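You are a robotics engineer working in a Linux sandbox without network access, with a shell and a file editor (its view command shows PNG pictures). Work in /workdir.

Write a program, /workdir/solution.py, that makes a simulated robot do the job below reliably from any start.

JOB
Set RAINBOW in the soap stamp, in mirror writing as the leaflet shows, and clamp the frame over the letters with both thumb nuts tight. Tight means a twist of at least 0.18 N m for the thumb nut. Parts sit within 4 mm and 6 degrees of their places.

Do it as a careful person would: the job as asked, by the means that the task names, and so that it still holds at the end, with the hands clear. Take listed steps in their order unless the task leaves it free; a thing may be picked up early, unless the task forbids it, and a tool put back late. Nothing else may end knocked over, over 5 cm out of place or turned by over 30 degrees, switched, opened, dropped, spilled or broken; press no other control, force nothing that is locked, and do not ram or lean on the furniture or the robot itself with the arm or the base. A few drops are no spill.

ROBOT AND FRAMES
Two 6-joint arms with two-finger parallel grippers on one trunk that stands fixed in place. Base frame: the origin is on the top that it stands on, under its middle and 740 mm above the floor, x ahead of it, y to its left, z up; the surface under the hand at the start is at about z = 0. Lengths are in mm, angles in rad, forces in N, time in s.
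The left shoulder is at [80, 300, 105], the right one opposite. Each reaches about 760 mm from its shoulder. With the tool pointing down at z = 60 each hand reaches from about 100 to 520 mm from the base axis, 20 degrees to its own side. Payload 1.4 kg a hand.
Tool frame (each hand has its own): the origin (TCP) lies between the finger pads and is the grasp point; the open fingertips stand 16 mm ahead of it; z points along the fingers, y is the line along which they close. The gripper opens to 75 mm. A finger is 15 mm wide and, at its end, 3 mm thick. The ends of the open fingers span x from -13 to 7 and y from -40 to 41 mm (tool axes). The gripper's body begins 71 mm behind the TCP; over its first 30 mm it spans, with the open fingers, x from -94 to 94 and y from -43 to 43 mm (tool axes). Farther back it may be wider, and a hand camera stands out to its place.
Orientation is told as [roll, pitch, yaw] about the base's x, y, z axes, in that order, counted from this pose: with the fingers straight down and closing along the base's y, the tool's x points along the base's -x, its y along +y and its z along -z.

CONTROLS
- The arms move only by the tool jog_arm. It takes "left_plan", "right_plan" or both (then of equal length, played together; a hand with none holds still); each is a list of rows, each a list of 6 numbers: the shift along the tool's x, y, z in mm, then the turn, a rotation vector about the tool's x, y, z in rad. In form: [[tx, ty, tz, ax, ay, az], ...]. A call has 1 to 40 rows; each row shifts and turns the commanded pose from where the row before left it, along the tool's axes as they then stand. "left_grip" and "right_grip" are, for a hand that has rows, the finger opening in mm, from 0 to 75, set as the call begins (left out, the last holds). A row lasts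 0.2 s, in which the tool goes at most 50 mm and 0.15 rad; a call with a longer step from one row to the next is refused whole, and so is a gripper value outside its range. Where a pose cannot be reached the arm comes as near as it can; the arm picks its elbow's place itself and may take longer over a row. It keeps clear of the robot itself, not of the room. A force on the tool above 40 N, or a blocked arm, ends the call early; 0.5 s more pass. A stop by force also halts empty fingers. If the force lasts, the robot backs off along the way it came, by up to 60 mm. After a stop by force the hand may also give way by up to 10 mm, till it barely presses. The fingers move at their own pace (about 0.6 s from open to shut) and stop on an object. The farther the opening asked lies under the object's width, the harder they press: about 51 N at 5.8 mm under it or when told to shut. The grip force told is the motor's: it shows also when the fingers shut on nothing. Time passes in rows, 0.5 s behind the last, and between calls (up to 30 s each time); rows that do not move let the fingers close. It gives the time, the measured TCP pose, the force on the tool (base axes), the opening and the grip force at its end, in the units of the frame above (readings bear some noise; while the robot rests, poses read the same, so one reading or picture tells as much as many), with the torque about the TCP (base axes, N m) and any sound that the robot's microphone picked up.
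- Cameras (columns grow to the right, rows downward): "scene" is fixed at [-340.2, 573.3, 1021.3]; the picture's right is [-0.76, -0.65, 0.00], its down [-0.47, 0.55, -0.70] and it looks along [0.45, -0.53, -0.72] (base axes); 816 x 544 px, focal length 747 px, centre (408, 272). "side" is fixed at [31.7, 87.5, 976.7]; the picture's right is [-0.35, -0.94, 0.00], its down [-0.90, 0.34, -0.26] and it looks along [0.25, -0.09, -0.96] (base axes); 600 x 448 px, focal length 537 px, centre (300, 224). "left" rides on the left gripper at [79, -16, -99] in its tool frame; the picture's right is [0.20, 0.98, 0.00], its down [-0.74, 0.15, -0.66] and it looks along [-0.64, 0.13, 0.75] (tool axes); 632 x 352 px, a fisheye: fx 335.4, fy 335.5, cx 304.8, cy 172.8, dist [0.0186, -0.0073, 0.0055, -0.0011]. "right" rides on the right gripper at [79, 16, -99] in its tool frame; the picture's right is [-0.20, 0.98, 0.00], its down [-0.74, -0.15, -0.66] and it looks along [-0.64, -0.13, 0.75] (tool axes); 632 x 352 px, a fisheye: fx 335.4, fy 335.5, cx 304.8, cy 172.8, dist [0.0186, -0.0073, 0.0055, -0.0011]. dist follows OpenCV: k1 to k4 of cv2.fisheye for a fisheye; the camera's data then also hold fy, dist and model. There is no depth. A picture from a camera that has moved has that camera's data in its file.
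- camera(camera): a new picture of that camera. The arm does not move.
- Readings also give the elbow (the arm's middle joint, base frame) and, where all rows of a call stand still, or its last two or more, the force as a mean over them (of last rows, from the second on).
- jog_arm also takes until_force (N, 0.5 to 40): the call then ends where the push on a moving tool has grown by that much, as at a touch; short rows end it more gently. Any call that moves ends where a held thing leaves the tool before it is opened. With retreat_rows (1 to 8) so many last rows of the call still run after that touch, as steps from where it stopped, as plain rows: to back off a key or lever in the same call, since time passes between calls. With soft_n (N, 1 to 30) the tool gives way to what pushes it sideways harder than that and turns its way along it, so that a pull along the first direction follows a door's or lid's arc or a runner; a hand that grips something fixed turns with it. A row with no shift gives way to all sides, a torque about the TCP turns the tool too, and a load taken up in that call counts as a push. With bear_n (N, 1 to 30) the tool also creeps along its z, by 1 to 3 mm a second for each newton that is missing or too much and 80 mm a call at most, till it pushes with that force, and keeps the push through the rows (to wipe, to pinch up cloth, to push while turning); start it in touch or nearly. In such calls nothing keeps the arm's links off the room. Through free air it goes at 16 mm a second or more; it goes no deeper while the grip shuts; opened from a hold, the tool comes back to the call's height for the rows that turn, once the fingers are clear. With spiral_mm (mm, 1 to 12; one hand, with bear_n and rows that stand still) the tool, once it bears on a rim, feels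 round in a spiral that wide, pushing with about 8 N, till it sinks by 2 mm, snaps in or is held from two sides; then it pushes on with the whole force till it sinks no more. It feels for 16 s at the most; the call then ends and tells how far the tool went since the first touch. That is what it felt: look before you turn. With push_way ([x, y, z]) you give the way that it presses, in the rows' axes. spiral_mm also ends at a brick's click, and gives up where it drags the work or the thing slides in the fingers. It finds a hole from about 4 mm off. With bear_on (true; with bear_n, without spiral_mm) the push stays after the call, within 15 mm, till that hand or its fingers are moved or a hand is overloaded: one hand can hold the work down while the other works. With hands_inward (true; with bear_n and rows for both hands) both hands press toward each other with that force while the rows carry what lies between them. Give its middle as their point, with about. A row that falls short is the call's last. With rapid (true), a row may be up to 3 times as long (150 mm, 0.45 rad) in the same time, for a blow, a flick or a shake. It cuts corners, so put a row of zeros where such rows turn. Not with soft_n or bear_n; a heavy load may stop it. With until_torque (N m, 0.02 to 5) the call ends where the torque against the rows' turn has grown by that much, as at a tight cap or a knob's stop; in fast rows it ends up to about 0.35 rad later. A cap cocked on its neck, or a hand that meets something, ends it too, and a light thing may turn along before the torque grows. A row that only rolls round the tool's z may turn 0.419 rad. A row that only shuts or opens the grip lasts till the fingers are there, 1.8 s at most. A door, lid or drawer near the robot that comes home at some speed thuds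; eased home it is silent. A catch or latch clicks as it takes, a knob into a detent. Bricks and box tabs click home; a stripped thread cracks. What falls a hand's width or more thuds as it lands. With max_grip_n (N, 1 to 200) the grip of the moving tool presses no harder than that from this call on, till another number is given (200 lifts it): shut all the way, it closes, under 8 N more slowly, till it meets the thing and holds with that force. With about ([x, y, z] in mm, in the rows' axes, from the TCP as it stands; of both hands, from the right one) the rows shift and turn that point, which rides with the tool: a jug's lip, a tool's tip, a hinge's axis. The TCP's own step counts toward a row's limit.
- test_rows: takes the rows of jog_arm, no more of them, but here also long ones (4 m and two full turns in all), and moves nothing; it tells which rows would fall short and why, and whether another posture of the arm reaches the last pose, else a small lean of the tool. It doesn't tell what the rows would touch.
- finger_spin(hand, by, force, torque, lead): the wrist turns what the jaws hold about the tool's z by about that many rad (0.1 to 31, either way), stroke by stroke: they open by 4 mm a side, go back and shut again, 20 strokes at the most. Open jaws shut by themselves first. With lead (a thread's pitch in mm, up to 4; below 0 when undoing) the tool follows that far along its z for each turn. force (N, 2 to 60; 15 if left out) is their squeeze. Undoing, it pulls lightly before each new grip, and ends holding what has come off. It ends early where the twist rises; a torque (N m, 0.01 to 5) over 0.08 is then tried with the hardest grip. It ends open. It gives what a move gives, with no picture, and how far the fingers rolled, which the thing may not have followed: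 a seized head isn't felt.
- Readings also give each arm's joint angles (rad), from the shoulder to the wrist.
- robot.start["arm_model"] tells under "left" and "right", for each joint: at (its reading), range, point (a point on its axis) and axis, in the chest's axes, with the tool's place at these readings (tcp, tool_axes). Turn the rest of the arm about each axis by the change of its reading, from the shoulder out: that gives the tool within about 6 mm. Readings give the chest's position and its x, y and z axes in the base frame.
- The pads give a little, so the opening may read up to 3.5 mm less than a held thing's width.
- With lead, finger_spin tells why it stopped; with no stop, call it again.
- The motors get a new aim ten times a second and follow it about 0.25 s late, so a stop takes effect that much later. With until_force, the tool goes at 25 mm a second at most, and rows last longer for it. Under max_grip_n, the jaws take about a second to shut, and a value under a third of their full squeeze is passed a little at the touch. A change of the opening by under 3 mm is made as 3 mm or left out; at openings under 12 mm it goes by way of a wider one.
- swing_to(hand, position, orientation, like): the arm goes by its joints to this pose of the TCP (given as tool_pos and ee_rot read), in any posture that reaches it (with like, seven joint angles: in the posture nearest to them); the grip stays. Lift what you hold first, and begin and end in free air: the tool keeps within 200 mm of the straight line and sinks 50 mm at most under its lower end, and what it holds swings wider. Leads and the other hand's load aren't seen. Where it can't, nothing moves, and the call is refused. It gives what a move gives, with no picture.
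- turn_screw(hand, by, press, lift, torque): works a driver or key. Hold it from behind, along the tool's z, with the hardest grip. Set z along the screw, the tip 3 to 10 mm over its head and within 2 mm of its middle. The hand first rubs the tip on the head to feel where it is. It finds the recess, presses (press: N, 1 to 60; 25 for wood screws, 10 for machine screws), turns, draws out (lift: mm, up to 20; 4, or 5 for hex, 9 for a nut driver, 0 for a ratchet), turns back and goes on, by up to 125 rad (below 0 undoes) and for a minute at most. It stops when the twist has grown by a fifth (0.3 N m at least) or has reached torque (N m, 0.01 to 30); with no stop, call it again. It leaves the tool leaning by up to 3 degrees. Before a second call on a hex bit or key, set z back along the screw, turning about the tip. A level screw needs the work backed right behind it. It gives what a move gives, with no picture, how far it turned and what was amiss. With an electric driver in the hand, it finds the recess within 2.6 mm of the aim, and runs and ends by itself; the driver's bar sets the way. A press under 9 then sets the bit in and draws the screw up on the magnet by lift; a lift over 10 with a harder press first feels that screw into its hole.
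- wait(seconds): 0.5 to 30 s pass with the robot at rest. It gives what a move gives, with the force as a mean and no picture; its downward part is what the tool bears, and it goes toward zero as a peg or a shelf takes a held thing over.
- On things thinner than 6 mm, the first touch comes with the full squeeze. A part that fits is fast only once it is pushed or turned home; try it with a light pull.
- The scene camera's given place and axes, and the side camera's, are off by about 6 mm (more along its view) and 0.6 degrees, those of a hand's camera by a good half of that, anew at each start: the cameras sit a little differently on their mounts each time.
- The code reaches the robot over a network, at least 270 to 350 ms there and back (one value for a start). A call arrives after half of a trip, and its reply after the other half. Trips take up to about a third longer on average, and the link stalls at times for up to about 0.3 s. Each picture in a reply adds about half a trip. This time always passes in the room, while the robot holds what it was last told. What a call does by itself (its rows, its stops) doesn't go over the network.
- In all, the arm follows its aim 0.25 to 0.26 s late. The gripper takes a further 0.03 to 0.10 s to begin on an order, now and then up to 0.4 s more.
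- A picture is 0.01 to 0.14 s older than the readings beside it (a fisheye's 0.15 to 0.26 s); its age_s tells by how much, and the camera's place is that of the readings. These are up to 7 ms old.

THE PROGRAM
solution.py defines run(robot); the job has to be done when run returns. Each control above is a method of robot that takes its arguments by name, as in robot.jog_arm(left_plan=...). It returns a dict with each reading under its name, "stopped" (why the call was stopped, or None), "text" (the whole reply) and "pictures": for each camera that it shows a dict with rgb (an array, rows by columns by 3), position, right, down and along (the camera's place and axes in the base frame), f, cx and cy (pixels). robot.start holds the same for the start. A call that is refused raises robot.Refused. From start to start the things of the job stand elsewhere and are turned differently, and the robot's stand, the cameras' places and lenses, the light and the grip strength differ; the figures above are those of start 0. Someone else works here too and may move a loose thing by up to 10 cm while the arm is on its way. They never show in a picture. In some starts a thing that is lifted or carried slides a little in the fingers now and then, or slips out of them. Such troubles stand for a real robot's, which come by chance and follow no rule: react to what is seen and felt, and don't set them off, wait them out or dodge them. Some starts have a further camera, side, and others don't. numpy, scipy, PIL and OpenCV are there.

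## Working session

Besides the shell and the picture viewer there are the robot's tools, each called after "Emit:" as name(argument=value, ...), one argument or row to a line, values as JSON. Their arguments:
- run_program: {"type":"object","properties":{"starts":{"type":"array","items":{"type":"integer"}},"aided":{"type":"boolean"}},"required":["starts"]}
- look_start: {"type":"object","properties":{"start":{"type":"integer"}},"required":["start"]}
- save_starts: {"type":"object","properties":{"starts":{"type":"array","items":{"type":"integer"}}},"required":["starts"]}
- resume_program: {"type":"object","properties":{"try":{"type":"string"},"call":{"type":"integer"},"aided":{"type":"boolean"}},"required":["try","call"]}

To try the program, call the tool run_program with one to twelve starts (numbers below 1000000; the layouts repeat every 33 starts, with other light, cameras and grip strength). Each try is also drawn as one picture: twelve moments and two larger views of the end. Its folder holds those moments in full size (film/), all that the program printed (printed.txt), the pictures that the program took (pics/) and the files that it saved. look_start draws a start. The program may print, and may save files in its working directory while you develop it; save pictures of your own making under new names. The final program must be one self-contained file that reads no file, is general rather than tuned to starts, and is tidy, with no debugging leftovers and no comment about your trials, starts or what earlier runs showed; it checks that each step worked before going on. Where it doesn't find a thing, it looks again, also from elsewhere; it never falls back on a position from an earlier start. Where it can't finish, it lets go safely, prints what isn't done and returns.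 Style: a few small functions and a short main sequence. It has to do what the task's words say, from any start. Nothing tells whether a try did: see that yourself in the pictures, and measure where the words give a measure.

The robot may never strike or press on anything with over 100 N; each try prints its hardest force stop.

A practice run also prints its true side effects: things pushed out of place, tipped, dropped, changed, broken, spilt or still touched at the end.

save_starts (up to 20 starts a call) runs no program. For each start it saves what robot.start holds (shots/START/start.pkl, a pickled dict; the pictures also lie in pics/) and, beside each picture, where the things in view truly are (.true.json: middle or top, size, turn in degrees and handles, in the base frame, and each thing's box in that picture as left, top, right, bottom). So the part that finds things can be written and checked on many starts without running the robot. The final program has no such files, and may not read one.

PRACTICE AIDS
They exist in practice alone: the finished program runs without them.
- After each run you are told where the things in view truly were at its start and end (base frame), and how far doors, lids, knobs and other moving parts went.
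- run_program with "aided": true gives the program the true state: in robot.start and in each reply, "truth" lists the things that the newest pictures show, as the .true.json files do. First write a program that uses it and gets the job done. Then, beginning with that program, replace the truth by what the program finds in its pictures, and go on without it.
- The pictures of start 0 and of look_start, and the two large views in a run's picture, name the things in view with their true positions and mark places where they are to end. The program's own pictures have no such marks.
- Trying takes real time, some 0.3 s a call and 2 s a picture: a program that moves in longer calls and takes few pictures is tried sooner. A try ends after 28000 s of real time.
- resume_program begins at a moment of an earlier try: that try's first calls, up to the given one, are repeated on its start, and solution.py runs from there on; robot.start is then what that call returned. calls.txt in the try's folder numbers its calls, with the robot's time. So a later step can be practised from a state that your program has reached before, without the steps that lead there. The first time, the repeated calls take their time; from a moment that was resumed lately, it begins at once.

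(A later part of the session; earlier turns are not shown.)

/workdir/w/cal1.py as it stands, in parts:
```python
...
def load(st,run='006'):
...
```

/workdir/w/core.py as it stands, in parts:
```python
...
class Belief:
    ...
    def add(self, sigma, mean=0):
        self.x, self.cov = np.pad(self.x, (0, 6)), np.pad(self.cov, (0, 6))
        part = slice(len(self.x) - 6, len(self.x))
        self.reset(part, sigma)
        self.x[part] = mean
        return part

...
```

```bash
cd /workdir; cat > w/nutlog.sh <<'EOF'
sed -n '/mount nut/,$p' /workdir/runs/$1*/dbg.txt | sed -E 's/(stamp|rack|frame|[RAINBOW])(!!)? [-.0-9m/]+ ?//g; s/\[[+-][.0-9]+\] ?//g' | grep -v -E "^(hold|tap)" | cut -c1-170 | head -${2:-60}
python - $1 <<'PY'
import pickle,sys,glob
log=pickle.load(open(glob.glob(f'/workdir/runs/{sys.argv[1]}*/log.pkl')[0],'rb'));seen=set()
for i,(n,k,r) in enumerate(log):
    if isinstance(r,dict):
        for x in r.get('truth',[]):
            key=(*[round(c/4) for c in x['centre']],round(x['tilt']/20)) if 'nut' in x['name'] else None
            if key and key not in seen and x['centre'][2]<15: seen.add(key);print(i,x['centre'],x['tilt'])
PY
EOF
sh w/nutlog.sh 059
```

```text
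==== mount nut 1 at call 307
plan nut 1 right 374 direct cost=2.1 skew=0 direct=2.1 least=1.6 tool=[[-0.0, -0.0, -1.0], [0.0, 0.0, 18.0]]
#0 c314 look r [387. -43.  74.] ['nut 1']: nut 1!! .00m.01/1/.00/0 ?nut 1[415,-7].78 nut 1 .79m.74/.96/.90/2
trouble nut 1 is not where it was
plan nut 1 right 496 [230.  90.   0.] cost=5.9 skew=0 direct=inf least=1.6 tool=[[-0.1, 0.1, -1.0], [1.3, -1.1, 17.8]]
#1 c317 look r [408.  -1.  69.] ['nut 1']: nut 1 .95m.82/1/.68/1
grip nut 1 [-1.09 -0.5  -0.74  0.    0.01  0.  ] [-0.9, 0.4, 3.6]
#2 c328 look r [225.  95.  50.] ['nut 1']: nut 1 .80m.70/.94/.91/7 nut 2 .78m.58/.43/.95/2
#3 c332 look r [234.  96.  67.] ['nut 1']: nut 1 .93m.80/1/.78/1 nut 2 .59m.53/.54/.92/2
plan nut 1 right 464 direct cost=1.9 skew=0 direct=1.9 least=1.6 tool=[[0.0, -0.0, -1.0], [-0.0, 0.0, 18.0]]
#4 c335 look r [235.  92.  71.] ['nut 1']: nut 1 .90m.78/1/.76/0
grip nut 1 [-0.09  1.1  -0.21 -0.   -0.   -0.  ] [-0.8, 1.2, 6.7]
   c344 jog_arm: stopped in row 7 (right hand): the held thing left the tool; the commanded pose is now the measured one | stopped in row 7 (right hand): the held thing l
trouble the right arm was stopped: stopped in row 7 (right hand): the held thing left the tool; the commanded pose is now the measured one
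#5 c354 look l [230.  87. 123.] ['nut 1']: ?nut 1[231,96].81 nut 1 .88m.80/1/.90/2
plan nut 1 right 254 direct cost=1.8 skew=0 direct=1.8 least=1.6 tool=[[-0.0, 0.0, -1.0], [0.0, -0.0, 18.0]]
#6 c361 look r [233.  96.  73.] ['nut 1']: nut 1 .85m.77/1/.70/1
grip nut 1 [-0.59  0.8  -0.19 -0.   -0.    0.  ] [0.5, -1.1, 6.6]
#7 c372 look r [ 218. -177.   86.] ['nut 1', 'stamp', 'frame']: nut 1 .63m.63/.98/.89/6 
#8 c374 look r [ 217. -178.   66.] ['nut 1', 'stamp', 'frame']: nut 1 .70m.65/.98/.89/0 
borne 2.7 -6.0 [-0.5, -0.6, 5.6]
turn over [(4.2, array([190., 100.])), (14.4, array([330., 200.]))]
#9 c399 look r [141.  75.  51.] ['nut 1']: nut 1 .62m.60/.98/.92/0 nut 2 .75m.60/.54/.74/4
#10 c403 look r [146.  73.  69.] ['nut 1']: nut 1 .83m.74/1/.71/1 nut 2 .76m.68/.74/.71/3
#11 c410 look l [139.  68.  83.] ['nut 1']: nut 1 .76m.73/1/.86/1 nut 2 .92m.77/.95/.86/3
grip nut 1 [-2.02 -1.67  0.28  0.01 -0.   -0.01] [0.1, -1.8, 0.8]
rolling 24.1 [-3.04  1.77 -4.81 -0.    0.    0.01] [-1.0, -0.1, 5.1]
rolled 24.0 [ 6.8   0.69 -4.27  0.    0.01 -0.  ] [-4.3, 0.6, 6.9]
rolling 24.8 [ 2.3  -1.73 -2.2   0.01  0.01 -0.01] [0.6, 0.2, 4.4]
rolled 24.8 [ 1.39 -0.34 -3.62  0.01  0.    0.  ] [-4.0, 0.0, 4.2]
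trouble a nut was upside down
#12 c458 look l [334. 200. 115.] ['nut 1']: ?nut 1[334,206].82 nut 1 .93m.81/1/.81/2
plan nut 1 left 524 [230.  90.   0.] cost=6.2 skew=0 direct=inf least=1.6 tool=[[0.0, -0.0, -1.0], [-0.0, 0.0, 18.0]]
#13 c461 look l [336. 208.  73.] ['nut 1']: nut 1 .87m.78/1/.86/0 nut 2 .80m.72/.95/.92/0
grip nut 1 [-0.16 -0.5   0.57 -0.    0.   -0.  ] [-0.4, -0.4, 7.9]
   c470 jog_arm: stopped in row 9 (left hand): the held thing left the tool; the commanded pose is now the measured one | stopped in row 9 (left hand): the held thing lef
trouble the left arm was stopped: stopped in row 9 (left hand): the held thing left the tool; the commanded pose is now the measured one
#14 c477 look l [337. 210. 113.] ['nut 1']: ?nut 1[345,239]L.77 nut 1 .83m.74/1/.80/0
trouble no way to take nut 1
#15 c480 look l [352. 245. 113.] ['nut 1']: ?nut 1[346,238]L.79 nut 1 .81m.72/1/.73/0
trouble no way to take nut 1
#16 c483 look l [347. 243. 113.] ['nut 1']: ?nut 1[345,239]L.79 nut 1 .79m.72/1/.82/0
trouble no way to take nut 1
#17 c486 look l [349. 240. 114.] ['nut 1']: ?nut 1[346,238]L.80 nut 1 .85m.76/1/.75/1
trouble no way to take nut 1
#18 c489 look l [350. 241. 114.] ['nut 1']: ?nut 1[346,238]L.76 nut 1!! .82m.72/1/.59/1 ?nut 1[349,238]L.73 nut 1 .80m.73/1/.72/1
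plan nut 1 left 154 [320.  90.   0.] cost=6.7 skew=0 direct=inf least=1.6 tool=[[-0.1, 0.7, -0.7], [1.2, -6.6, 15.4]]
#19 c492 look l [356. 248.  75.] ['nut 1']: nut 1 .77m.69/1/.57/3 ?nut 1[346,238]L.78 nut 1 .89m.76/1/.78/0
trouble nut 1 is not where it was
trouble no way to take nut 1
#20 c495 look l [352. 241. 115.] ['nut 1']: ?nut 1[346,238]L.80 nut 1 .87m.77/1/.76/0
trouble no way to take nut 1
#21 c498 look l [351. 240. 114.] ['nut 1']: ?nut 1[345,239]L.79 nut 1 .83m.75/1/.75/0
trouble no way to take nut 1
#22 c501 look l [350. 240. 114.] ['nut 1']: ?nut 1[345,238]L.78 nut 1 .81m.75/1/.76/0
trouble no way to take nut 1
#23 c504 look l [351. 240. 116.] ['nut 1']: ?nut 1[345,239]L.77 nut 1 .83m.75/1/.85/0
trouble no way to take nut 1
#24 c507 look l [351. 240. 117.] ['nut 1']: ?nut 1[345,239]L.80 nut 1 .84m.76/1/.86/0
trouble no way to take nut 1
0 [387.0, -42.0, 6.0] 0
0 [156.0, 137.0, 6.0] 0
305 [416.0, -6.0, 6.0] 180
329 [232.0, 92.0, 7.0] 177
344 [235.0, 94.0, 6.0] 180
400 [143.0, 75.0, 7.0] 177
418 [142.0, 73.0, 6.0] 180
423 [330.0, 202.0, 6.0] 179
432 [333.0, 195.0, 14.0] 117
433 [331.0, 194.0, 14.0] 101
434 [330.0, 198.0, 14.0] 100
435 [329.0, 197.0, 14.0] 100
439 [328.0, 200.0, 12.0] 90
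447 [332.0, 198.0, 13.0] 90
449 [332.0, 202.0, 13.0] 28
450 [336.0, 202.0, 13.0] 28
451 [329.0, 202.0, 11.0] 28
453 [333.0, 202.0, 9.0] 28
454 [336.0, 204.0, 6.0] 0
470 [355.0, 230.0, 13.0] 89
471 [354.0, 238.0, 12.0] 90
```

```bash
cd /workdir; ls; ls src w runs | head -150; wc -l src/*
```

```text
pics
runs
shots
solution.py
src
start0
w
runs:
003_start11
004_start0
005_start0
005_start3
006_start10
006_start14
006_start18
006_start3
007_start10
008_start10
008_start14
009_start10
010_start10
011_start0
011_start14
011_start3
012_start0
013_start0
014_start0
014_start10
015_start0
016_start0
016_start10
017_start10
018_start0
019_start0
020_start0
021_start0
022_start0
023_start0
024_start0
025_start0
026_start0
027_start0
028_start0
029_start0
030_start1
030_start11
030_start2
030_start28
030_start7
030_start9
031_start0
032_start1
032_start11
032_start16
032_start2
032_start24
032_start27
032_start28
032_start29
032_start31
032_start4
032_start5
032_start9
033_start4
034_start4
035_start0
036_start11
036_start24
036_start27
036_start28
036_start4
037_start11
038_start12
038_start13
038_start15
038_start17
038_start6
038_start8
039_start19
039_start20
039_start21
039_start22
039_start23
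039_start25
039_start26
039_start30
040_start23
041_start23
042_start23
043_start23
044_start23
045_start34
045_start35
045_start37
045_start40
045_start44
045_start55
045_start56
045_start62
045_start64
045_start65
046_start64
047_start64
048_start65
049_start64
050_start66
050_start69
050_start71
050_start75
050_start76
050_start80
050_start82
050_start84
050_start86
050_start90
050_start93
050_start94
051_start67
051_start68
051_start70
051_start72
051_start73
051_start74
051_start77
051_start78
051_start79
051_start81
051_start83
051_start85
052_start77
053_start106
053_start110
053_start68
053_start87
053_start88
053_start89
053_start91
053_start92
053_start95
053_start96
053_start97
053_start98
054_start110
055_start200
055_start201
055_start202
055_start203
055_start204
055_start205
055_start206
055_start207
055_start208
055_start209
055_start210
055_start211
056_start202
056_start204
   93 src/a_geo.py
  135 src/b_shape.py
  263 src/c_view.py
  236 src/d_arm.py
  253 src/e_world.py
  161 src/f_plan.py
  151 src/g_grasp.py
  353 src/h_skill.py
   84 src/y_main.py
  106 src/z_debug.py
 1835 total
```

```bash
cd /workdir; cat src/a_geo.py src/b_shape.py src/f_plan.py
```

```text
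"""Sets RAINBOW in the soap stamp, lays the frame over the letters and tightens both thumb nuts.

Models of the parts are fitted to the hand cameras' pictures. One filter keeps the parts' poses together with the arms'
own errors, so every picture also calibrates the arms. Each part is taken, measured in the fingers, fitted by touch and
looked at in its place; a step that fails begins anew with finding the part. Lengths are in mm, angles in rad.
"""
import functools
import itertools
from contextlib import suppress

import cv2
import numpy as np
from scipy import ndimage
from scipy.spatial import ConvexHull
from scipy.spatial.transform import Rotation

X, Y, Z = np.eye(3)
DEG = np.pi / 180


# ---------------------------------------------------------------- geometry

def pose(place=(0, 0, 0), turn=(0, 0, 0)):
    """4x4 poses from places and rotation vectors; leading axes broadcast."""
    place, turn = np.broadcast_arrays(np.asarray(place, float), np.asarray(turn, float))
    out = np.zeros(place.shape[:-1] + (4, 4))
    out[..., :3, :3] = Rotation.from_rotvec(turn.reshape(-1, 3).copy()).as_matrix().reshape(turn.shape + (3,))
    out[..., :3, 3], out[..., 3, 3] = place, 1
    return out


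def turn(axis, angle):
    return pose(turn=np.multiply.outer(angle, axis))


def twist(six):
    return pose(six[..., :3], six[..., 3:])


def untwist(m):
    return np.concatenate([m[..., :3, 3], Rotation.from_matrix(m[..., :3, :3]).as_rotvec()], -1)


def grid(*axes):
    return np.stack(np.meshgrid(*axes, indexing="ij"), -1).reshape(-1, len(axes)).astype(float)


def carry(m, points):
    return points @ np.swapaxes(m[..., :3, :3], -1, -2) + m[..., None, :3, 3]


def between(a, b, steps):
    """Poses on the straight way from a (left out) to b."""
    return a @ twist(np.linspace(0, 1, steps + 1)[1:, None] * untwist(inv(a) @ b))


def alike(a, b, distance, angle):
    change = untwist(inv(a) @ b)
    return norm(change[:3]) < distance and norm(change[3:]) < angle


inv, norm = np.linalg.inv, np.linalg.norm
DOWN = turn(Y, np.pi)


# ---------------------------------------------------------------- kinematics

LINKS = pose([(0, 0, 0), (20, 0, 0), (0, 0, 264), (-60, 0, 245), (0, 0, 74), (0, 0, 0), (44, 0, 166.25)])
AXES = [Z, Y, Y, Y, X, Z]
LOW, HIGH = np.array([(-2.5, -1.536, 0.35, -1.536, -1.536, -2.059), (2.5, 2.059, 3.054, 1.536, 1.536, 2.059)])


def forward(q, joints=6):
    """The tool's pose in the arm's own frame, or that of one of its links."""
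    m = np.eye(4)
    for i in range(joints):
        m = m @ LINKS[i] @ turn(AXES[i], q[..., i])
    return m @ LINKS[joints]


def inverse(m):
    """The joint angles for poses in the arm's own frame, elbow up."""
    x, y, z = np.moveaxis((m @ inv(LINKS[6]))[..., :3, 3], -1, 0)
    swing = np.arctan2(y, x)
    r = turn(Z, -swing) @ m
    pitch = np.arctan2(r[..., 0, 2], r[..., 2, 2]) % (2 * np.pi)
    out, up = np.hypot(x, y) - 20 - 74 * np.sin(pitch), z - 74 * np.cos(pitch)
    upper, fore = 264, np.hypot(60, 245)
    bend = np.arccos(np.clip((out ** 2 + up ** 2 - upper ** 2 - fore ** 2) / (2 * upper * fore), -1, 1))
    shoulder = np.arctan2(out, up) - np.arctan2(fore * np.sin(bend), upper + fore * np.cos(bend))
    elbow = bend + np.arctan2(60, 245)
    return np.stack([swing, shoulder, elbow, pitch - shoulder - elbow,
                     np.arcsin(np.clip(-r[..., 1, 2], -1, 1)), np.arctan2(r[..., 1, 0], r[..., 1, 1])], -1)


# ---------------------------------------------------------------- shapes

def box(x, y, low, high):
    return grid((-x / 2, x / 2), (-y / 2, y / 2), (low, high))


def disc(radius, low, high, x=0, sides=16):
    angle, z = grid(np.arange(sides) * 2 * np.pi / sides, (low, high)).T
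    return np.c_[x + radius * np.cos(angle), radius * np.sin(angle), z]


def unit(v):
    return v / (norm(v, axis=-1, keepdims=True) + 1e-12)


def depth(solid, points):
    """How far points lie outside a convex solid that is given by its planes."""
    return (points @ solid[:, :3].T + solid[:, 3]).max(-1)


def edge_samples(corners, step):
    """Rows of (point, tangent, normal of one face, normal of the other) along a convex solid's edges."""
    hull, rows = ConvexHull(corners), []
    for i, j in ((i, j) for i, near in enumerate(hull.neighbors) for j in near if i < j):
        left, right = hull.equations[[i, j], :3]
        a, b = corners[np.intersect1d(*hull.simplices[[i, j]])]
        count = max(1, round(norm(b - a) / step)) if left @ right < 0.999 else 0
        rows += [(a + (b - a) * (k + 0.75) / (count + 0.5), unit(b - a), left, right) for k in range(count)]
    return np.array(rows)


def face_samples(corners, step):
    """Rows of (point, normal) spread evenly over a convex solid."""
    hull = ConvexHull(corners)
    a, b, c = np.swapaxes(corners[hull.simplices], 0, 1)
    share = np.cumsum(np.r_[0, norm(np.cross(b - a, c - a), axis=1) / 2 / step ** 2])
    n = np.arange(0.5, share[-1])
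    face, part = np.divmod(np.interp(n, share, np.arange(len(share))), 1)
    k, u, v = face.astype(int), np.sqrt(part)[:, None], (n * 0.618 % 1)[:, None]
    return np.stack([a[k] + u * (b[k] - a[k] + v * (c[k] - b[k])), hull.equations[k, :3]], 1)


class Shape:
    """A rigid body of convex parts. `patches` paint the faces inside them in another colour."""

    def __init__(self, colour, parts, step, holes=(), patches=(), rests=(np.eye(4),), rounding=0.0):
        planes = lambda corners: np.unique(ConvexHull(corners).equations.round(6), axis=0)
        self.colour, self.parts, self.step, self.rounding = colour, parts, step, rounding
        self.corners = np.vstack(parts)
        self.solids = [planes(part) for part in parts]
        self.middle = (self.corners.min(0) + self.corners.max(0)) / 2
        self.radius = norm(self.corners - self.middle, axis=1).max()
        self.skin = self.exposed([face_samples(part, step) for part in parts])
        self.outline = edge_samples(self.corners, step * 1.5)
        self.edges = self.exposed([edge_samples(part, min(step / 2, 4)) for part in parts])
        self.edges[:, 0] -= rounding * unit(self.edges[:, 2] + self.edges[:, 3])
        for hole in holes:
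            rim = edge_samples(hole, 3)
            rim[:, 2:] = np.where(abs(rim[:, 2:, 2:]) > 0.9, rim[:, 2:], 0)
            self.edges = np.vstack([self.edges, rim[rim[:, 2:, 2].any(1)]])
        self.paint = np.full(len(self.skin), COLOURS.index(colour))
        for other, patch in patches:
            self.paint[depth(planes(patch), self.skin[:, 0]) < 0.1] = COLOURS.index(other)
        self.pale = np.isin(self.paint, [COLOURS.index("white"), COLOURS.index("wood")])
        self.rests = self.grounded(np.array(rests))

    def distance(self, points):
        """About how far points lie outside the shape."""
        return np.min([depth(solid, points) for solid in self.solids], 0)

    def bottom(self, poses):
        return carry(poses, self.corners)[..., 2].min(-1)

    def grounded(self, poses, level=0):
        """The poses, shifted up or down until the shape touches that level."""
        return pose(np.multiply.outer(level - self.bottom(poses), Z)) @ poses

    def exposed(self, samples):
        """Drops the samples of each part that touch another part."""
        return np.vstack([rows[np.all([(depth(solid, rows[:, 0]) > 0.05) | (i == j)
                                       for j, solid in enumerate(self.solids)], 0)] for i, rows in enumerate(samples)])


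HUES = dict(red=(0.37, 0.275), orange=(0.235, 0.335), yellow=(0.075, 0.37), green=(-0.235, 0.18), teal=(-0.21, -0.06),
            blue=(-0.08, -0.21), purple=(0.12, -0.11), brass=(0.14, 0.32), wood=(0.06, 0.135), grey=(0, 0.035))
WOOD = np.float32([125, 98, 68])
COLOURS = [*HUES, "white", "black", "beech"]

LETTERS = dict(R=("red", 13), A=("orange", 14), I=("yellow", 10), N=("green", 14), B=("teal", 13), O=("blue", 14),
               W=("purple", 17))
TALL, FLOOR, DECK, POCKET, STUD, STUD_TOP = 29, 17, 22, 98, 88, 40


def block_shape(colour, width):
    rests = [np.eye(4), turn(X, np.pi)] + [turn(axis, side * angle * DEG) for axis, angle in ((Y, 90), (X, 100))
                                           for side in (1, -1)]
    return Shape(colour, [box(width, 20, 6, TALL), box(width, 28, 0, 6)], 3.6, rests=rests, rounding=0.2,
                 patches=[("white", box(20, 22, TALL, TALL + 1))])


@functools.cache
def fingers(opening):
    """Both fingers in the tool's frame, from their cross-sections."""
    cuts = [(16, (-5, 4.2), (0, 2.2)), (8, (-13, 5.8), (0, 4.2)), (-10.4, (-29.3, 5.8), (0.9, 7.6)),
            (-50.4, (-65.3, 5.8), (3.4, 24.2))]
    cuts = [grid(x, y, [z]) + Y * opening / 2 for z, x, y in cuts]
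    shape = Shape("black", [np.vstack(pair) * (1, side, 1) for pair in zip(cuts, cuts[1:]) for side in (1, -1)], 6)
    shape.outline = shape.edges = shape.edges[shape.edges[:, 0, 2] > -42]
    return shape


@functools.cache
def hand_points(opening):
    """Points on the hand's outside in the tool's frame: fingers, their carriers, body, camera and wrist."""
    parts = [box(96, opening + 80, -72, -52) - 42 * X, box(102, 94, -101, -72) - 43 * X,
             box(34, 66, -125, -86) + 80 * X, disc(38, -250, -101, -44, 8)]
    parts = fingers(opening).parts + parts
    return np.vstack(parts + [edge_samples(part, np.interp(part[:, 2].min(), (-70, -10), (25, 3)))[:, 0]
                              for part in parts])


HAND_HULL = hand_points(34)[ConvexHull(hand_points(34)).vertices]
WINDOW = box(99, 21.7, 0, 8)
STAMP = Shape("white", [box(210, 44, 0, DECK)] + [disc(2.7, DECK, STUD_TOP, x, 8) for x in (-STUD, STUD)], 11,
              holes=[box(POCKET, 29.2, FLOOR, DECK)])
BRACKETS = Shape("black", [box(30, 67, 0, 12) + x * X for x in (-102, 102)], 20)
FRAME = Shape("black", [box(204, 40, 0, 8)], 9, holes=[WINDOW], patches=[("wood", WINDOW)])
NUT = Shape("brass", [disc(12.5, 2.5, 12), disc(8, 0, 2.5)], 3.6, rounding=0.35, patches=[("black", disc(2.5, 0, 12))],
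            rests=turn(Y, np.array([0, 90, -90]) * DEG))
RACK = Shape("beech", [box(216, 44, 0, 12)], 11)
PALM = Shape("black", [box(102, 150, -101, -54) - 43 * X], 40)
TRUNK = Shape("black", [disc(50, 0, 90), disc(30, 90, 600)], 60)
FOOT = Shape("black", [box(76, 204, 0, 10), disc(36, 10, 80), disc(20, 80, 190)], 40)


# ---------------------------------------------------------------- moving clear of things

HOME = np.array([0, -0.1, 1.7, 1.3, 0, 0])
FOLDED = np.array([-0.9, -0.15, 1.8, 1.3, 0, 0])
CRAMPED = 2.35    # with the elbow bent farther, the hand comes close to the arm's own foot
NEAR, FAR = (-0.4, 1.95, 1.45, 0), (0.1, 1.55, 1.3, 0)
SWEEP = np.array([(0.6, *FAR, 1.5), (0.6, *FAR, 0), (1.0, *FAR, -0.8), (1.2, *FAR, 0.8),
                  (1.5, *NEAR, 1.5), (1.4, *NEAR, 0), (0.8, *NEAR, -0.8), (0, *NEAR, -1.5),
                  (-0.2, *NEAR, 0.8), (-0.8, *NEAR, 0.4), (-0.3, *FAR, 0)])


def gaps(world, points, skip=()):
    """How far each set of points (the last axis but one) stays from everything that stands on the top."""
    cells = ((points[..., :2] - world.spots[0, 0, :2]) / 4).round().astype(int)
    cells = tuple(cells[..., i].clip(0, size - 1) for i, size in enumerate(world.room.shape))
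    out = np.maximum(world.room[cells], points[..., 2] - world.tops[cells]).min(-1).clip(None, 40)
    low, high = points[..., :2].min((0, 1), initial=1e3), points[..., :2].max((0, 1), initial=-1e3)
    solids = [(thing.shape, thing.pose()) for thing in world.standing() if thing not in skip]
    for shape, place in world.own + solids + [(BRACKETS, place) for shape, place in solids if shape is STAMP]:
        if np.any(abs(place[:2, 3] - (low + high) / 2) > (high - low) / 2 + shape.radius + 40):
            continue
        local = carry(inv(place), points)
        near = (abs(local - shape.middle) < np.ptp(shape.corners, axis=0) / 2 + 40).all(-1)
        gap = np.full(near.shape, 40.0)
        gap[near] = shape.distance(local[near])
        out = np.minimum(out, gap.min(-1) - 6 * (shape in (TRUNK, FOOT)))
    return out


def clearance(world, arm, q, opening, load=None, skip=()):
    """The least room around the hand, and the points `load` that it carries, at each set of joint angles."""
    points = hand_points(2 * round(opening / 2))
    placed = carry(arm.tool(q), points if load is None else np.vstack([points, load]))
    return np.minimum(gaps(world, placed, skip), placed[..., :len(points), 2][..., points[:, 2] < 0].min(-1))


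def load_points(arm):
    return carry(arm.held.local(), arm.held.shape.outline[:, 0]) if arm.held else None


def rise(arm, q, height):
    """The joint path straight up until the tool is at least this high. Close to the arm's foot, its upper
    part slants outward."""
    place = arm.tool(q)
    climb = max(height - place[2, 3], 0)
    lifts = np.linspace(0, climb, 1 + int(np.ceil(climb / 10)))
    slant = (lifts - max(60 - place[2, 3], 0)).clip(0) * 0.7 * (q[2] > CRAMPED)
    return arm.raised(pose(np.outer(slant, arm.outward(place))) @ place, lifts)


def recover(arm):
    """After a stop: takes the hand into free air, upward or else backward, and sets its aim anew."""
    try:
        arm.follow(rise(arm, arm.q, 95))
    except Trouble:
        with suppress(Trouble):
            arm.glide(arm.tool() @ pose(-50 * Z))
    arm.realign()


def routes(world, arm, goal, opening):
    """The clearest of a few joint paths to the goal: up, across (if need be drawn in) and down."""
    options = []
    for drawn_in in (False, True):
        for height in (0, 80, 110, 140):
            up, down = rise(arm, arm.q, height), rise(arm, goal, height)[::-1]
            stops = [up[-1]] + [(up[-1] + down[0]) / 2 * (0.8, 0, 0, 0, 0, 1) + HOME] * drawn_in + [down[0]]
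            across = np.vstack([np.linspace(a, b, 2 + int(abs(b - a).sum() / 0.14))[1:]
                                for a, b in zip(stops, stops[1:])])
            path = np.vstack([up, across, down])
            room = clearance(world, arm, path, opening, load_points(arm))
            low = carry(arm.tool(across), hand_points(0) if not arm.held else load_points(arm))[..., 2].min()
            worth = min(room[len(up):len(up) + len(across)].min(), low - 20, room.min() + 15, 15)
            options.append((worth - 100 * (arm.leeway(path[1:]).min() < -0.02), path[1:]))
            if options[-1][0] >= 15:
                yield path[1:]
    options.sort(key=lambda option: (-option[0], len(option[1])))
    yield from (path for worth, path in options if min(options[0][0] - 2, 4) < worth < 15)


def travel(world, arm, goal, opening=None, onward=()):
    """Takes an arm to the goal's joint angles, if it can go on from there through the poses `onward`.
    The other arm is folded away first."""
    for other in world.arms:
        if other is not arm and unfolded(other) and abs(goal - folded(arm)).max() > 0:
            travel(world, other, folded(other))
    if arm.adrift:
        recover(arm)
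    for path in routes(world, arm, goal, max(arm.opening, opening or 0)):
        if arm.manages(np.vstack([path, *(arm.raised(place, 0) for place in onward)])):
            arm.follow(path, grip=opening, rest=3)
            return arm.learn()
    raise Blocked(f"the robot is in the way of its {arm.side} arm")


def folded(arm):
    return FOLDED * arm.mirror


def unfolded(arm):
    return abs(arm.q - folded(arm)).max() > 0.1


def viewpoints(world, thing, arms):
    """Ways (arm, joint angles) to look at a thing from over it, the most convenient first."""
    yaw, height = grid(np.arange(0, 360, 20) * DEG, (85, 115)).T
    options = []
    for arm in arms:
        q = arm.raised(pose(thing.middle() * (1, 1, 0), np.outer(yaw, Z)) @ DOWN, height)
        worth = np.minimum(clearance(world, arm, q, 60), 25) - 3 * abs(q[:, 5]) - abs(q - arm.q).max(1) + height / 30
        worth += 20 * (arm.tool(q)[:, 2, 2] ** 2 - 1) - norm(thing.middle() - arm.base[:3, 3]) / 60
        options += [(w, arm, angles) for w, angles, ok in zip(worth, q, arm.leeway(q) > 0) if ok and w > -15]
    return [option[1:] for option in sorted(options, key=lambda option: -option[0])]


def inspect(world, thing, arms, tries=3):
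    """Looks at a thing from over where it is thought to be, from other sides if that fails."""
    used = []
    for arm, q in viewpoints(world, thing, arms):
        if len(used) < tries and all(arm is not other or abs(q[5] - roll) > 0.9 for other, roll in used):
            with suppress(Trouble):
                travel(world, arm, q, 60)
                used.append((arm, q[5]))
                view = world.look(arm, thing)
                world.chart([view])
                if thing in view.seen and not thing.doubtful():
                    return True
    return False


def sweep(world, arm, until=None):
    """Looks over an arm's half of the top. The many views of the same things also calibrate the arm."""
    views = []
    for q in SWEEP * arm.mirror + RANDOM.normal(0, 0.1 * bool(until), SWEEP.shape) * (1, 0, 0, 0, 0, 3):
        if until and not until.doubtful():
            break
        with suppress(Trouble):
            travel(world, arm, q, 14 if arm.jaws.sure else 75)
            views.append(world.look(arm))
            del views[-1].maps, views[-1].lines
    world.chart(views)


def find(world, thing):
    """Makes sure where a thing is: looks where it was last, then all over the top."""
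    if thing.doubtful() and thing.anchor is not None:
        inspect(world, thing, world.arms)
    for arm in world.arms * 2:
        if thing.doubtful():
            sweep(world, arm, thing)
    if not thing.sure:
        raise Lost(f"{thing.name} is nowhere to be seen")


def fold(world):
    for arm in world.arms * 2:
        with suppress(Trouble):
            if unfolded(arm):
                travel(world, arm, folded(arm))
```

```bash
cd /workdir; cat src/g_grasp.py; cat src/y_main.py
```

```text
# ---------------------------------------------------------------- choosing grasps

SLACK = 14    # how much wider than a thing the fingers open
SKEWS = pose(turn=grid((0, -0.27, 0.27), [0], (0, -0.35, 0.35)))    # of the tool; a block follows the closing fingers
SHALLOW = 3    # the cost of a grasp with the very fingertips, which serves only to move a thing


@functools.cache
def grasps(shape):
    """The ways to hold a shape: the tool's poses in its frame, the widths between the fingers, and their costs."""
    if shape is NUT:
        pitches = np.unique(np.outer((-1, 1), (0, 10, 20, 28, 35, 42, 48, 54)))
        height, ways = 8, grid(np.arange(0, 360, 20), pitches, [0], (0, 1.5))
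    elif shape is FRAME:
        height, ways = 8, np.vstack([grid((0, 180), (-30, -15, 0, 15, 30), [0], [0]),
                                     grid((0, 180), [0], (-40, 40), [0])])
    else:
        height, ways = 21, grid((0, 90, 180, 270), np.arange(-180, 180, 15), (-5.5, -3.5, -1.5, 1, 3.5), (0, 3.5, 7))
    yaw, pitch, aside, back = ways.T
    tools = pose(Z * height, np.outer(yaw * DEG, Z)) @ turn(Y, pitch * DEG) @ DOWN
    tools = tools @ pose(np.c_[aside, 0 * back, -10 - back])
    widths = np.ptp(tools[:, :3, 1] @ shape.parts[0].T, axis=1).round()
    tips = [carry(tool, fingers(width).edges[:, 0]) for tool, width in zip(tools, widths)]
    free = shape.distance(np.array(tips)).min(1) > -1
    free &= abs(aside) < np.ptp(tools[:, :3, 0] @ shape.parts[0].T, axis=1) / 2 - 1.2
    return tools[free], widths[free], (abs(aside + 0.5) / 8 + back / 5 + SHALLOW * (back > 5))[free]


def efforts(world, thing, places, base=0.0, slacks=(SLACK,), skew=SKEWS[0], skip=None):
    """How awkward it is to hold a thing, by [place, arm, grasp], on top of `base`; inf where it can't be done.
    The room around the hand is checked, for the best of them, with the fingers open by each of the slacks."""
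    tools, widths, _ = grasps(thing.shape)
    total = np.where(-places[:, 2, :3] @ tools[:, :3, 2].T > 0.62, 0, np.inf)[:, None] + np.zeros((2, 1)) + base
    for a, arm in enumerate(world.arms):
        p, g = np.nonzero(total[:, a] < np.inf)
        held = places[p] @ (tools @ skew)[g]
        q = arm.solve(held)
        lowest = held[:, 2, 3] + (np.float32(held[:, 2, :3]) @ np.float32(HAND_HULL.T)).min(1)
        cost = 3 * np.hypot(*held[:, 2, :2].T) + 8 * (0.2 - arm.leeway(q)).clip(0) + abs(q[:, 5]) / 10
        cost += 6 * (abs(q[:, 0]) - 1.4).clip(0) + 15 * (q[:, 2] - CRAMPED).clip(0)
        cost += 30 * (0.9 - q[:, 2]).clip(0) + (norm((held - arm.base)[:, :2, 3], axis=1) - 520).clip(0) / 20
        total[p, a, g] += np.where((arm.leeway(q) > 0) & (lowest > 0.5), cost, np.inf)
        if slacks:
            best = np.argsort(total[p, a, g])[:500]
            room = np.full(len(p), -1.0)
            for width in np.unique(widths[g[best]]):
                some = best[(widths[g[best]] == width) & (total[p[best], a, g[best]] < np.inf)]
                room[some] = np.min([gaps(world, carry(held[some], hand_points(max(width + slack, 0))), [thing, skip])
                                     for slack in slacks], 0)
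            total[p, a, g] += np.where(room > 0.8, 5 / room.clip(0.8), np.inf)
            tight = (q[:, 2] > CRAMPED - 0.15) & (room > 0.8)
            total[p[tight], a, g[tight]] += (12 - arm.elbow_room(q[tight])).clip(0) / 2
    return total


def free_places(world, thing):
    """Poses in which to set a thing down on the open top, where it then comes to rest, and what they cost."""
    spots = grid(np.arange(110, 380, 15), np.arange(-255, 260, 15), [0])
    cone = np.vstack([disc(r, z, z)[::2] for r, z in ((0, 5), (20, 5), (40, 5), (75, 45), (110, 80))])
    worth = gaps(world, spots[:, None] + cone, [thing]).clip(None, 15) - abs(spots[:, 1]) / 30
    worth += RANDOM.normal(0, 1, len(spots))
    chosen = []
    for _ in range(5):
        chosen.append(spots[worth.argmax()])
        worth[norm(spots - chosen[-1], axis=1) < 70] = -99
    shape, upright = thing.shape, thing.pose()[2, 2] > 0.8
    leans = [(0, 0, 0)] if upright else [(0, 0, 0), (0, 15, 0), (0, -15, 0), (25, 0, 0), (-25, 0, 0)]
    tilts = pose(turn=np.array(leans) * DEG)
    rests = np.repeat(shape.rests[:1] if upright else shape.rests, len(tilts), 0)
    tilted = shape.grounded(rests @ np.tile(tilts, (len(rests) // len(tilts), 1, 1)))
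    over = pose(np.array(chosen)[:, None], np.outer(np.arange(0, 360, 30) * DEG, Z)).reshape(-1, 1, 4, 4)
    places, rests = (over @ tilted).reshape(-1, 4, 4), (over @ rests).reshape(-1, 4, 4)
    room = gaps(world, carry(rests, shape.outline[:, 0]), [thing])
    return places, rests, np.where(room > 10, 30 / room.clip(10), np.inf) + norm(places - rests, axis=(1, 2)).clip(0, 2)


def roomiest(world, arm, tools):
    """The most room that an arm has anywhere on the top for these poses of its tool, and the spot for that."""
    x, y, yaw = grid(np.arange(90, 400, 20), np.arange(-320, 330, 20), np.arange(0, 360, 20) * DEG).T
    spots = pose(np.c_[x, y, 0 * x], np.outer(yaw, Z))
    q = arm.solve(spots[:, None] @ tools)
    room = 60 * np.min([arm.leeway(q), CRAMPED - q[..., 2], q[..., 2] - 0.8, 1.5 - abs(q[..., 0])], (0, 2))
    points = np.vstack([disc(25, 2, 10), *carry(tools, hand_points(40))])
    room[room > 0] = np.minimum(room[room > 0], gaps(world, carry(spots[room > 0], points)))
    best = (room * RANDOM.uniform(0.7, 1, len(room))).argmax()
    return room[best], spots[best]


def parking(world, arm):
    """Where an arm can set down what it holds."""
    places, _, cost = free_places(world, arm.held)
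    base = np.full((len(places), 2, len(grasps(arm.held.shape)[0])), np.inf)
    base[:, world.arms.index(arm), arm.held.grasp] = cost
    return places[efforts(world, arm.held, places, base).min((1, 2)).argmin()]


def retaking(world, thing, rests, onward):
    """The least effort of taking a thing again from each of these poses, with what follows by [arm, grasp]."""
    rests, index = np.unique(rests, axis=0, return_inverse=True)
    checked = np.hstack([efforts(world, thing, some, onward).min((1, 2)) for some in np.array_split(rests, 6)])
    return np.minimum(checked, efforts(world, thing, rests, onward, ()).min((1, 2)) + 5)[index.ravel()]


def taking(world, thing, base):
    """The least effort of taking a thing where it is, by [1, arm, grasp], and the skew for it.
    Skewed grasps are the last resort for a block."""
    here = thing.pose()[None]
    ways = [efforts(world, thing, here, grasps(thing.shape)[2] + base)]
    if thing in world.blocks and (base.max() > 8 or ways[0].min() == np.inf):
        ways += [efforts(world, thing, here, grasps(thing.shape)[2] + base + RANDOM.uniform(2, 4), (SLACK + 6,), skew)
                 for skew in SKEWS[1:]]
    return np.min(ways, 0), np.argmin(ways, 0)


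def detours(world, thing, onward, moves):
    """Places on the open top for a thing, and the effort of all that follows from each, `onward` at last.
    The more moves it has behind it, the more a further one costs that does not set it upright."""
    places, rests, cost = free_places(world, thing)
    then, here = retaking(world, thing, rests, onward), thing.pose()
    if here[2, 2] < 0.8:
        upright = rests[:, 2, 2] > 0.9
        righting = efforts(world, thing, places[upright], (cost + then + 1)[upright, None, None], ())
        then = np.minimum(then, retaking(world, thing, rests, grasps(thing.shape)[2] + righting.min(0) + 1))
    then = np.minimum(then, onward.min() + 40 - 25 * rests[:, 2, 2].clip(0))
    then += 2 * moves * (rests[:, 2, 2] - here[2, 2] < 0.15)
    then += 20 * np.array([alike(rest, here, 30, 0.3) for rest in rests])
    return places, cost + then + 1


def plan(world, thing, goals, steepest, grudge, moves):
    """The arm, grasp and skew with which to take a thing, and the pose to bring it to: one of the goals (then with
    True) or else a place from which it can be taken better. At a goal the tool leans by no more than `steepest`.
    `grudge` is an extra cost by [arm, grasp], for what has failed before."""
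    tools, _, costs = grasps(thing.shape)
    start, skews = taking(world, thing, grudge)
    fit = (-tools[:, 2, 2] > np.cos(steepest)) & (costs < SHALLOW)
    finish = 2 * efforts(world, thing, goals, np.where(fit, 0, np.inf), (-6, SLACK), skip=world.frame)
    total, places, onward = start + finish, goals, costs + finish.min(0)
    if total.min() >= onward.min() + 4.5:
        stops, then = detours(world, thing, onward, moves)
        indirect = efforts(world, thing, stops, start + then[:, None, None])
        if indirect.min() < total.min():
            total, places = indirect, stops
    if total.min() == np.inf:
        raise Trouble(f"no way to take {thing.name}")
    p, a, g = np.unravel_index(total.argmin(), total.shape)
    note("plan", thing.name, world.arms[a].side, g, "direct" if places is goals else places[p][:3, 3].round(), cost=total.min().round(1), skew=skews[0, a, g],
         direct=(start + finish).min().round(1), least=onward.min().round(1), tool=tools[g][:3].T[2:].round(1).tolist())
    return world.arms[a], g, skews[0, a, g], places[p], places is goals


# ---------------------------------------------------------------- the job

def survey(world):
    for arm in world.arms:
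        sweep(world, arm)


def letter_slots(block):
    """A block's poses in the stamp: seen from above, the word runs from right to left."""
    widths = [width for _, width in LETTERS.values()]
    i = list(LETTERS).index(block.name)
    slot = pose((POCKET / 2 - sum(widths[:i]) - widths[i] / 2, 0, FLOOR))
    return np.array([slot] if block.name in STROKES else [slot, slot @ HALF_TURN])


def absent_letters(world):
    """Looks across the stamp and tells the letters whose colour does not show in their place."""
    along = world.stamp.pose()[:3, 0]
    ways = viewpoints(world, world.stamp, world.arms)
    for arm, q in sorted(ways, key=lambda way: abs(way[0].tool(way[1])[:3, 0] @ along) > 0.35):
        with suppress(Trouble):
            travel(world, arm, q, 60)
            view = world.look(arm, world.stamp)
            return [block for block in world.blocks if absent(view, block)]
    return world.blocks


def set_word(world):
    for block in world.blocks:
        mount(world, block, letter_slots(block), set_letter)
    for block in absent_letters(world):
        if not in_place(world, block, block.anchor):
            mount(world, block, letter_slots(block), set_letter)


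def lay_frame(world):
    mount(world, world.frame, pose(23 * Z, [0 * Z, np.pi * Z]), set_frame)


def start_nut(world, nut, x):
    mount(world, nut, pose((x, 0, 37), np.outer(np.arange(0, 360, 20) * DEG, Z)), set_nut, 3 * DEG)


def start_nuts(world):
    for nut, x in zip(world.nuts, (STUD, -STUD)):
        start_nut(world, nut, x)


def tighten(world):
    """Runs the nuts down by turns, so that the frame stays level, until neither gives."""
    firm, grudge = 0, dict.fromkeys(world.arms, 0)
    for nut in world.nuts * 24:
        arm = max(world.arms, key=lambda arm: len(stroke(world, arm, nut)) + 8 * unfolded(arm) - grudge[arm])
        try:
            firm = firm + 1 if turn_nut(world, arm, nut) else 0
        except Trouble as trouble:
            print(f"Trying again: {trouble}.")
            note("trouble", trouble)
            firm, grudge[arm], stud = 0, grudge[arm] + 5, nut.anchor[0, 3]
            if not in_place(world, nut, nut.anchor):
                start_nut(world, nut, stud)
        if firm == 3:
            return
    raise Trouble("the thumb nuts do not get tight")


STEPS = {"finding the parts": survey, "setting the letters": set_word, "laying the frame over them": lay_frame,
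         "starting the nuts": start_nuts, "tightening the nuts": tighten}


def run(robot):
    world, undone = World(robot), list(STEPS)
    try:
        for name, step in STEPS.items():
            step(world)
            undone.remove(name)
        print("RAINBOW is set and clamped.")
    except Exception as trouble:
        print(f"Not done: {', '.join(undone)} ({trouble}).")
        note("failed", __import__("traceback").format_exc())
        let_go(world)
    fold(world)
```

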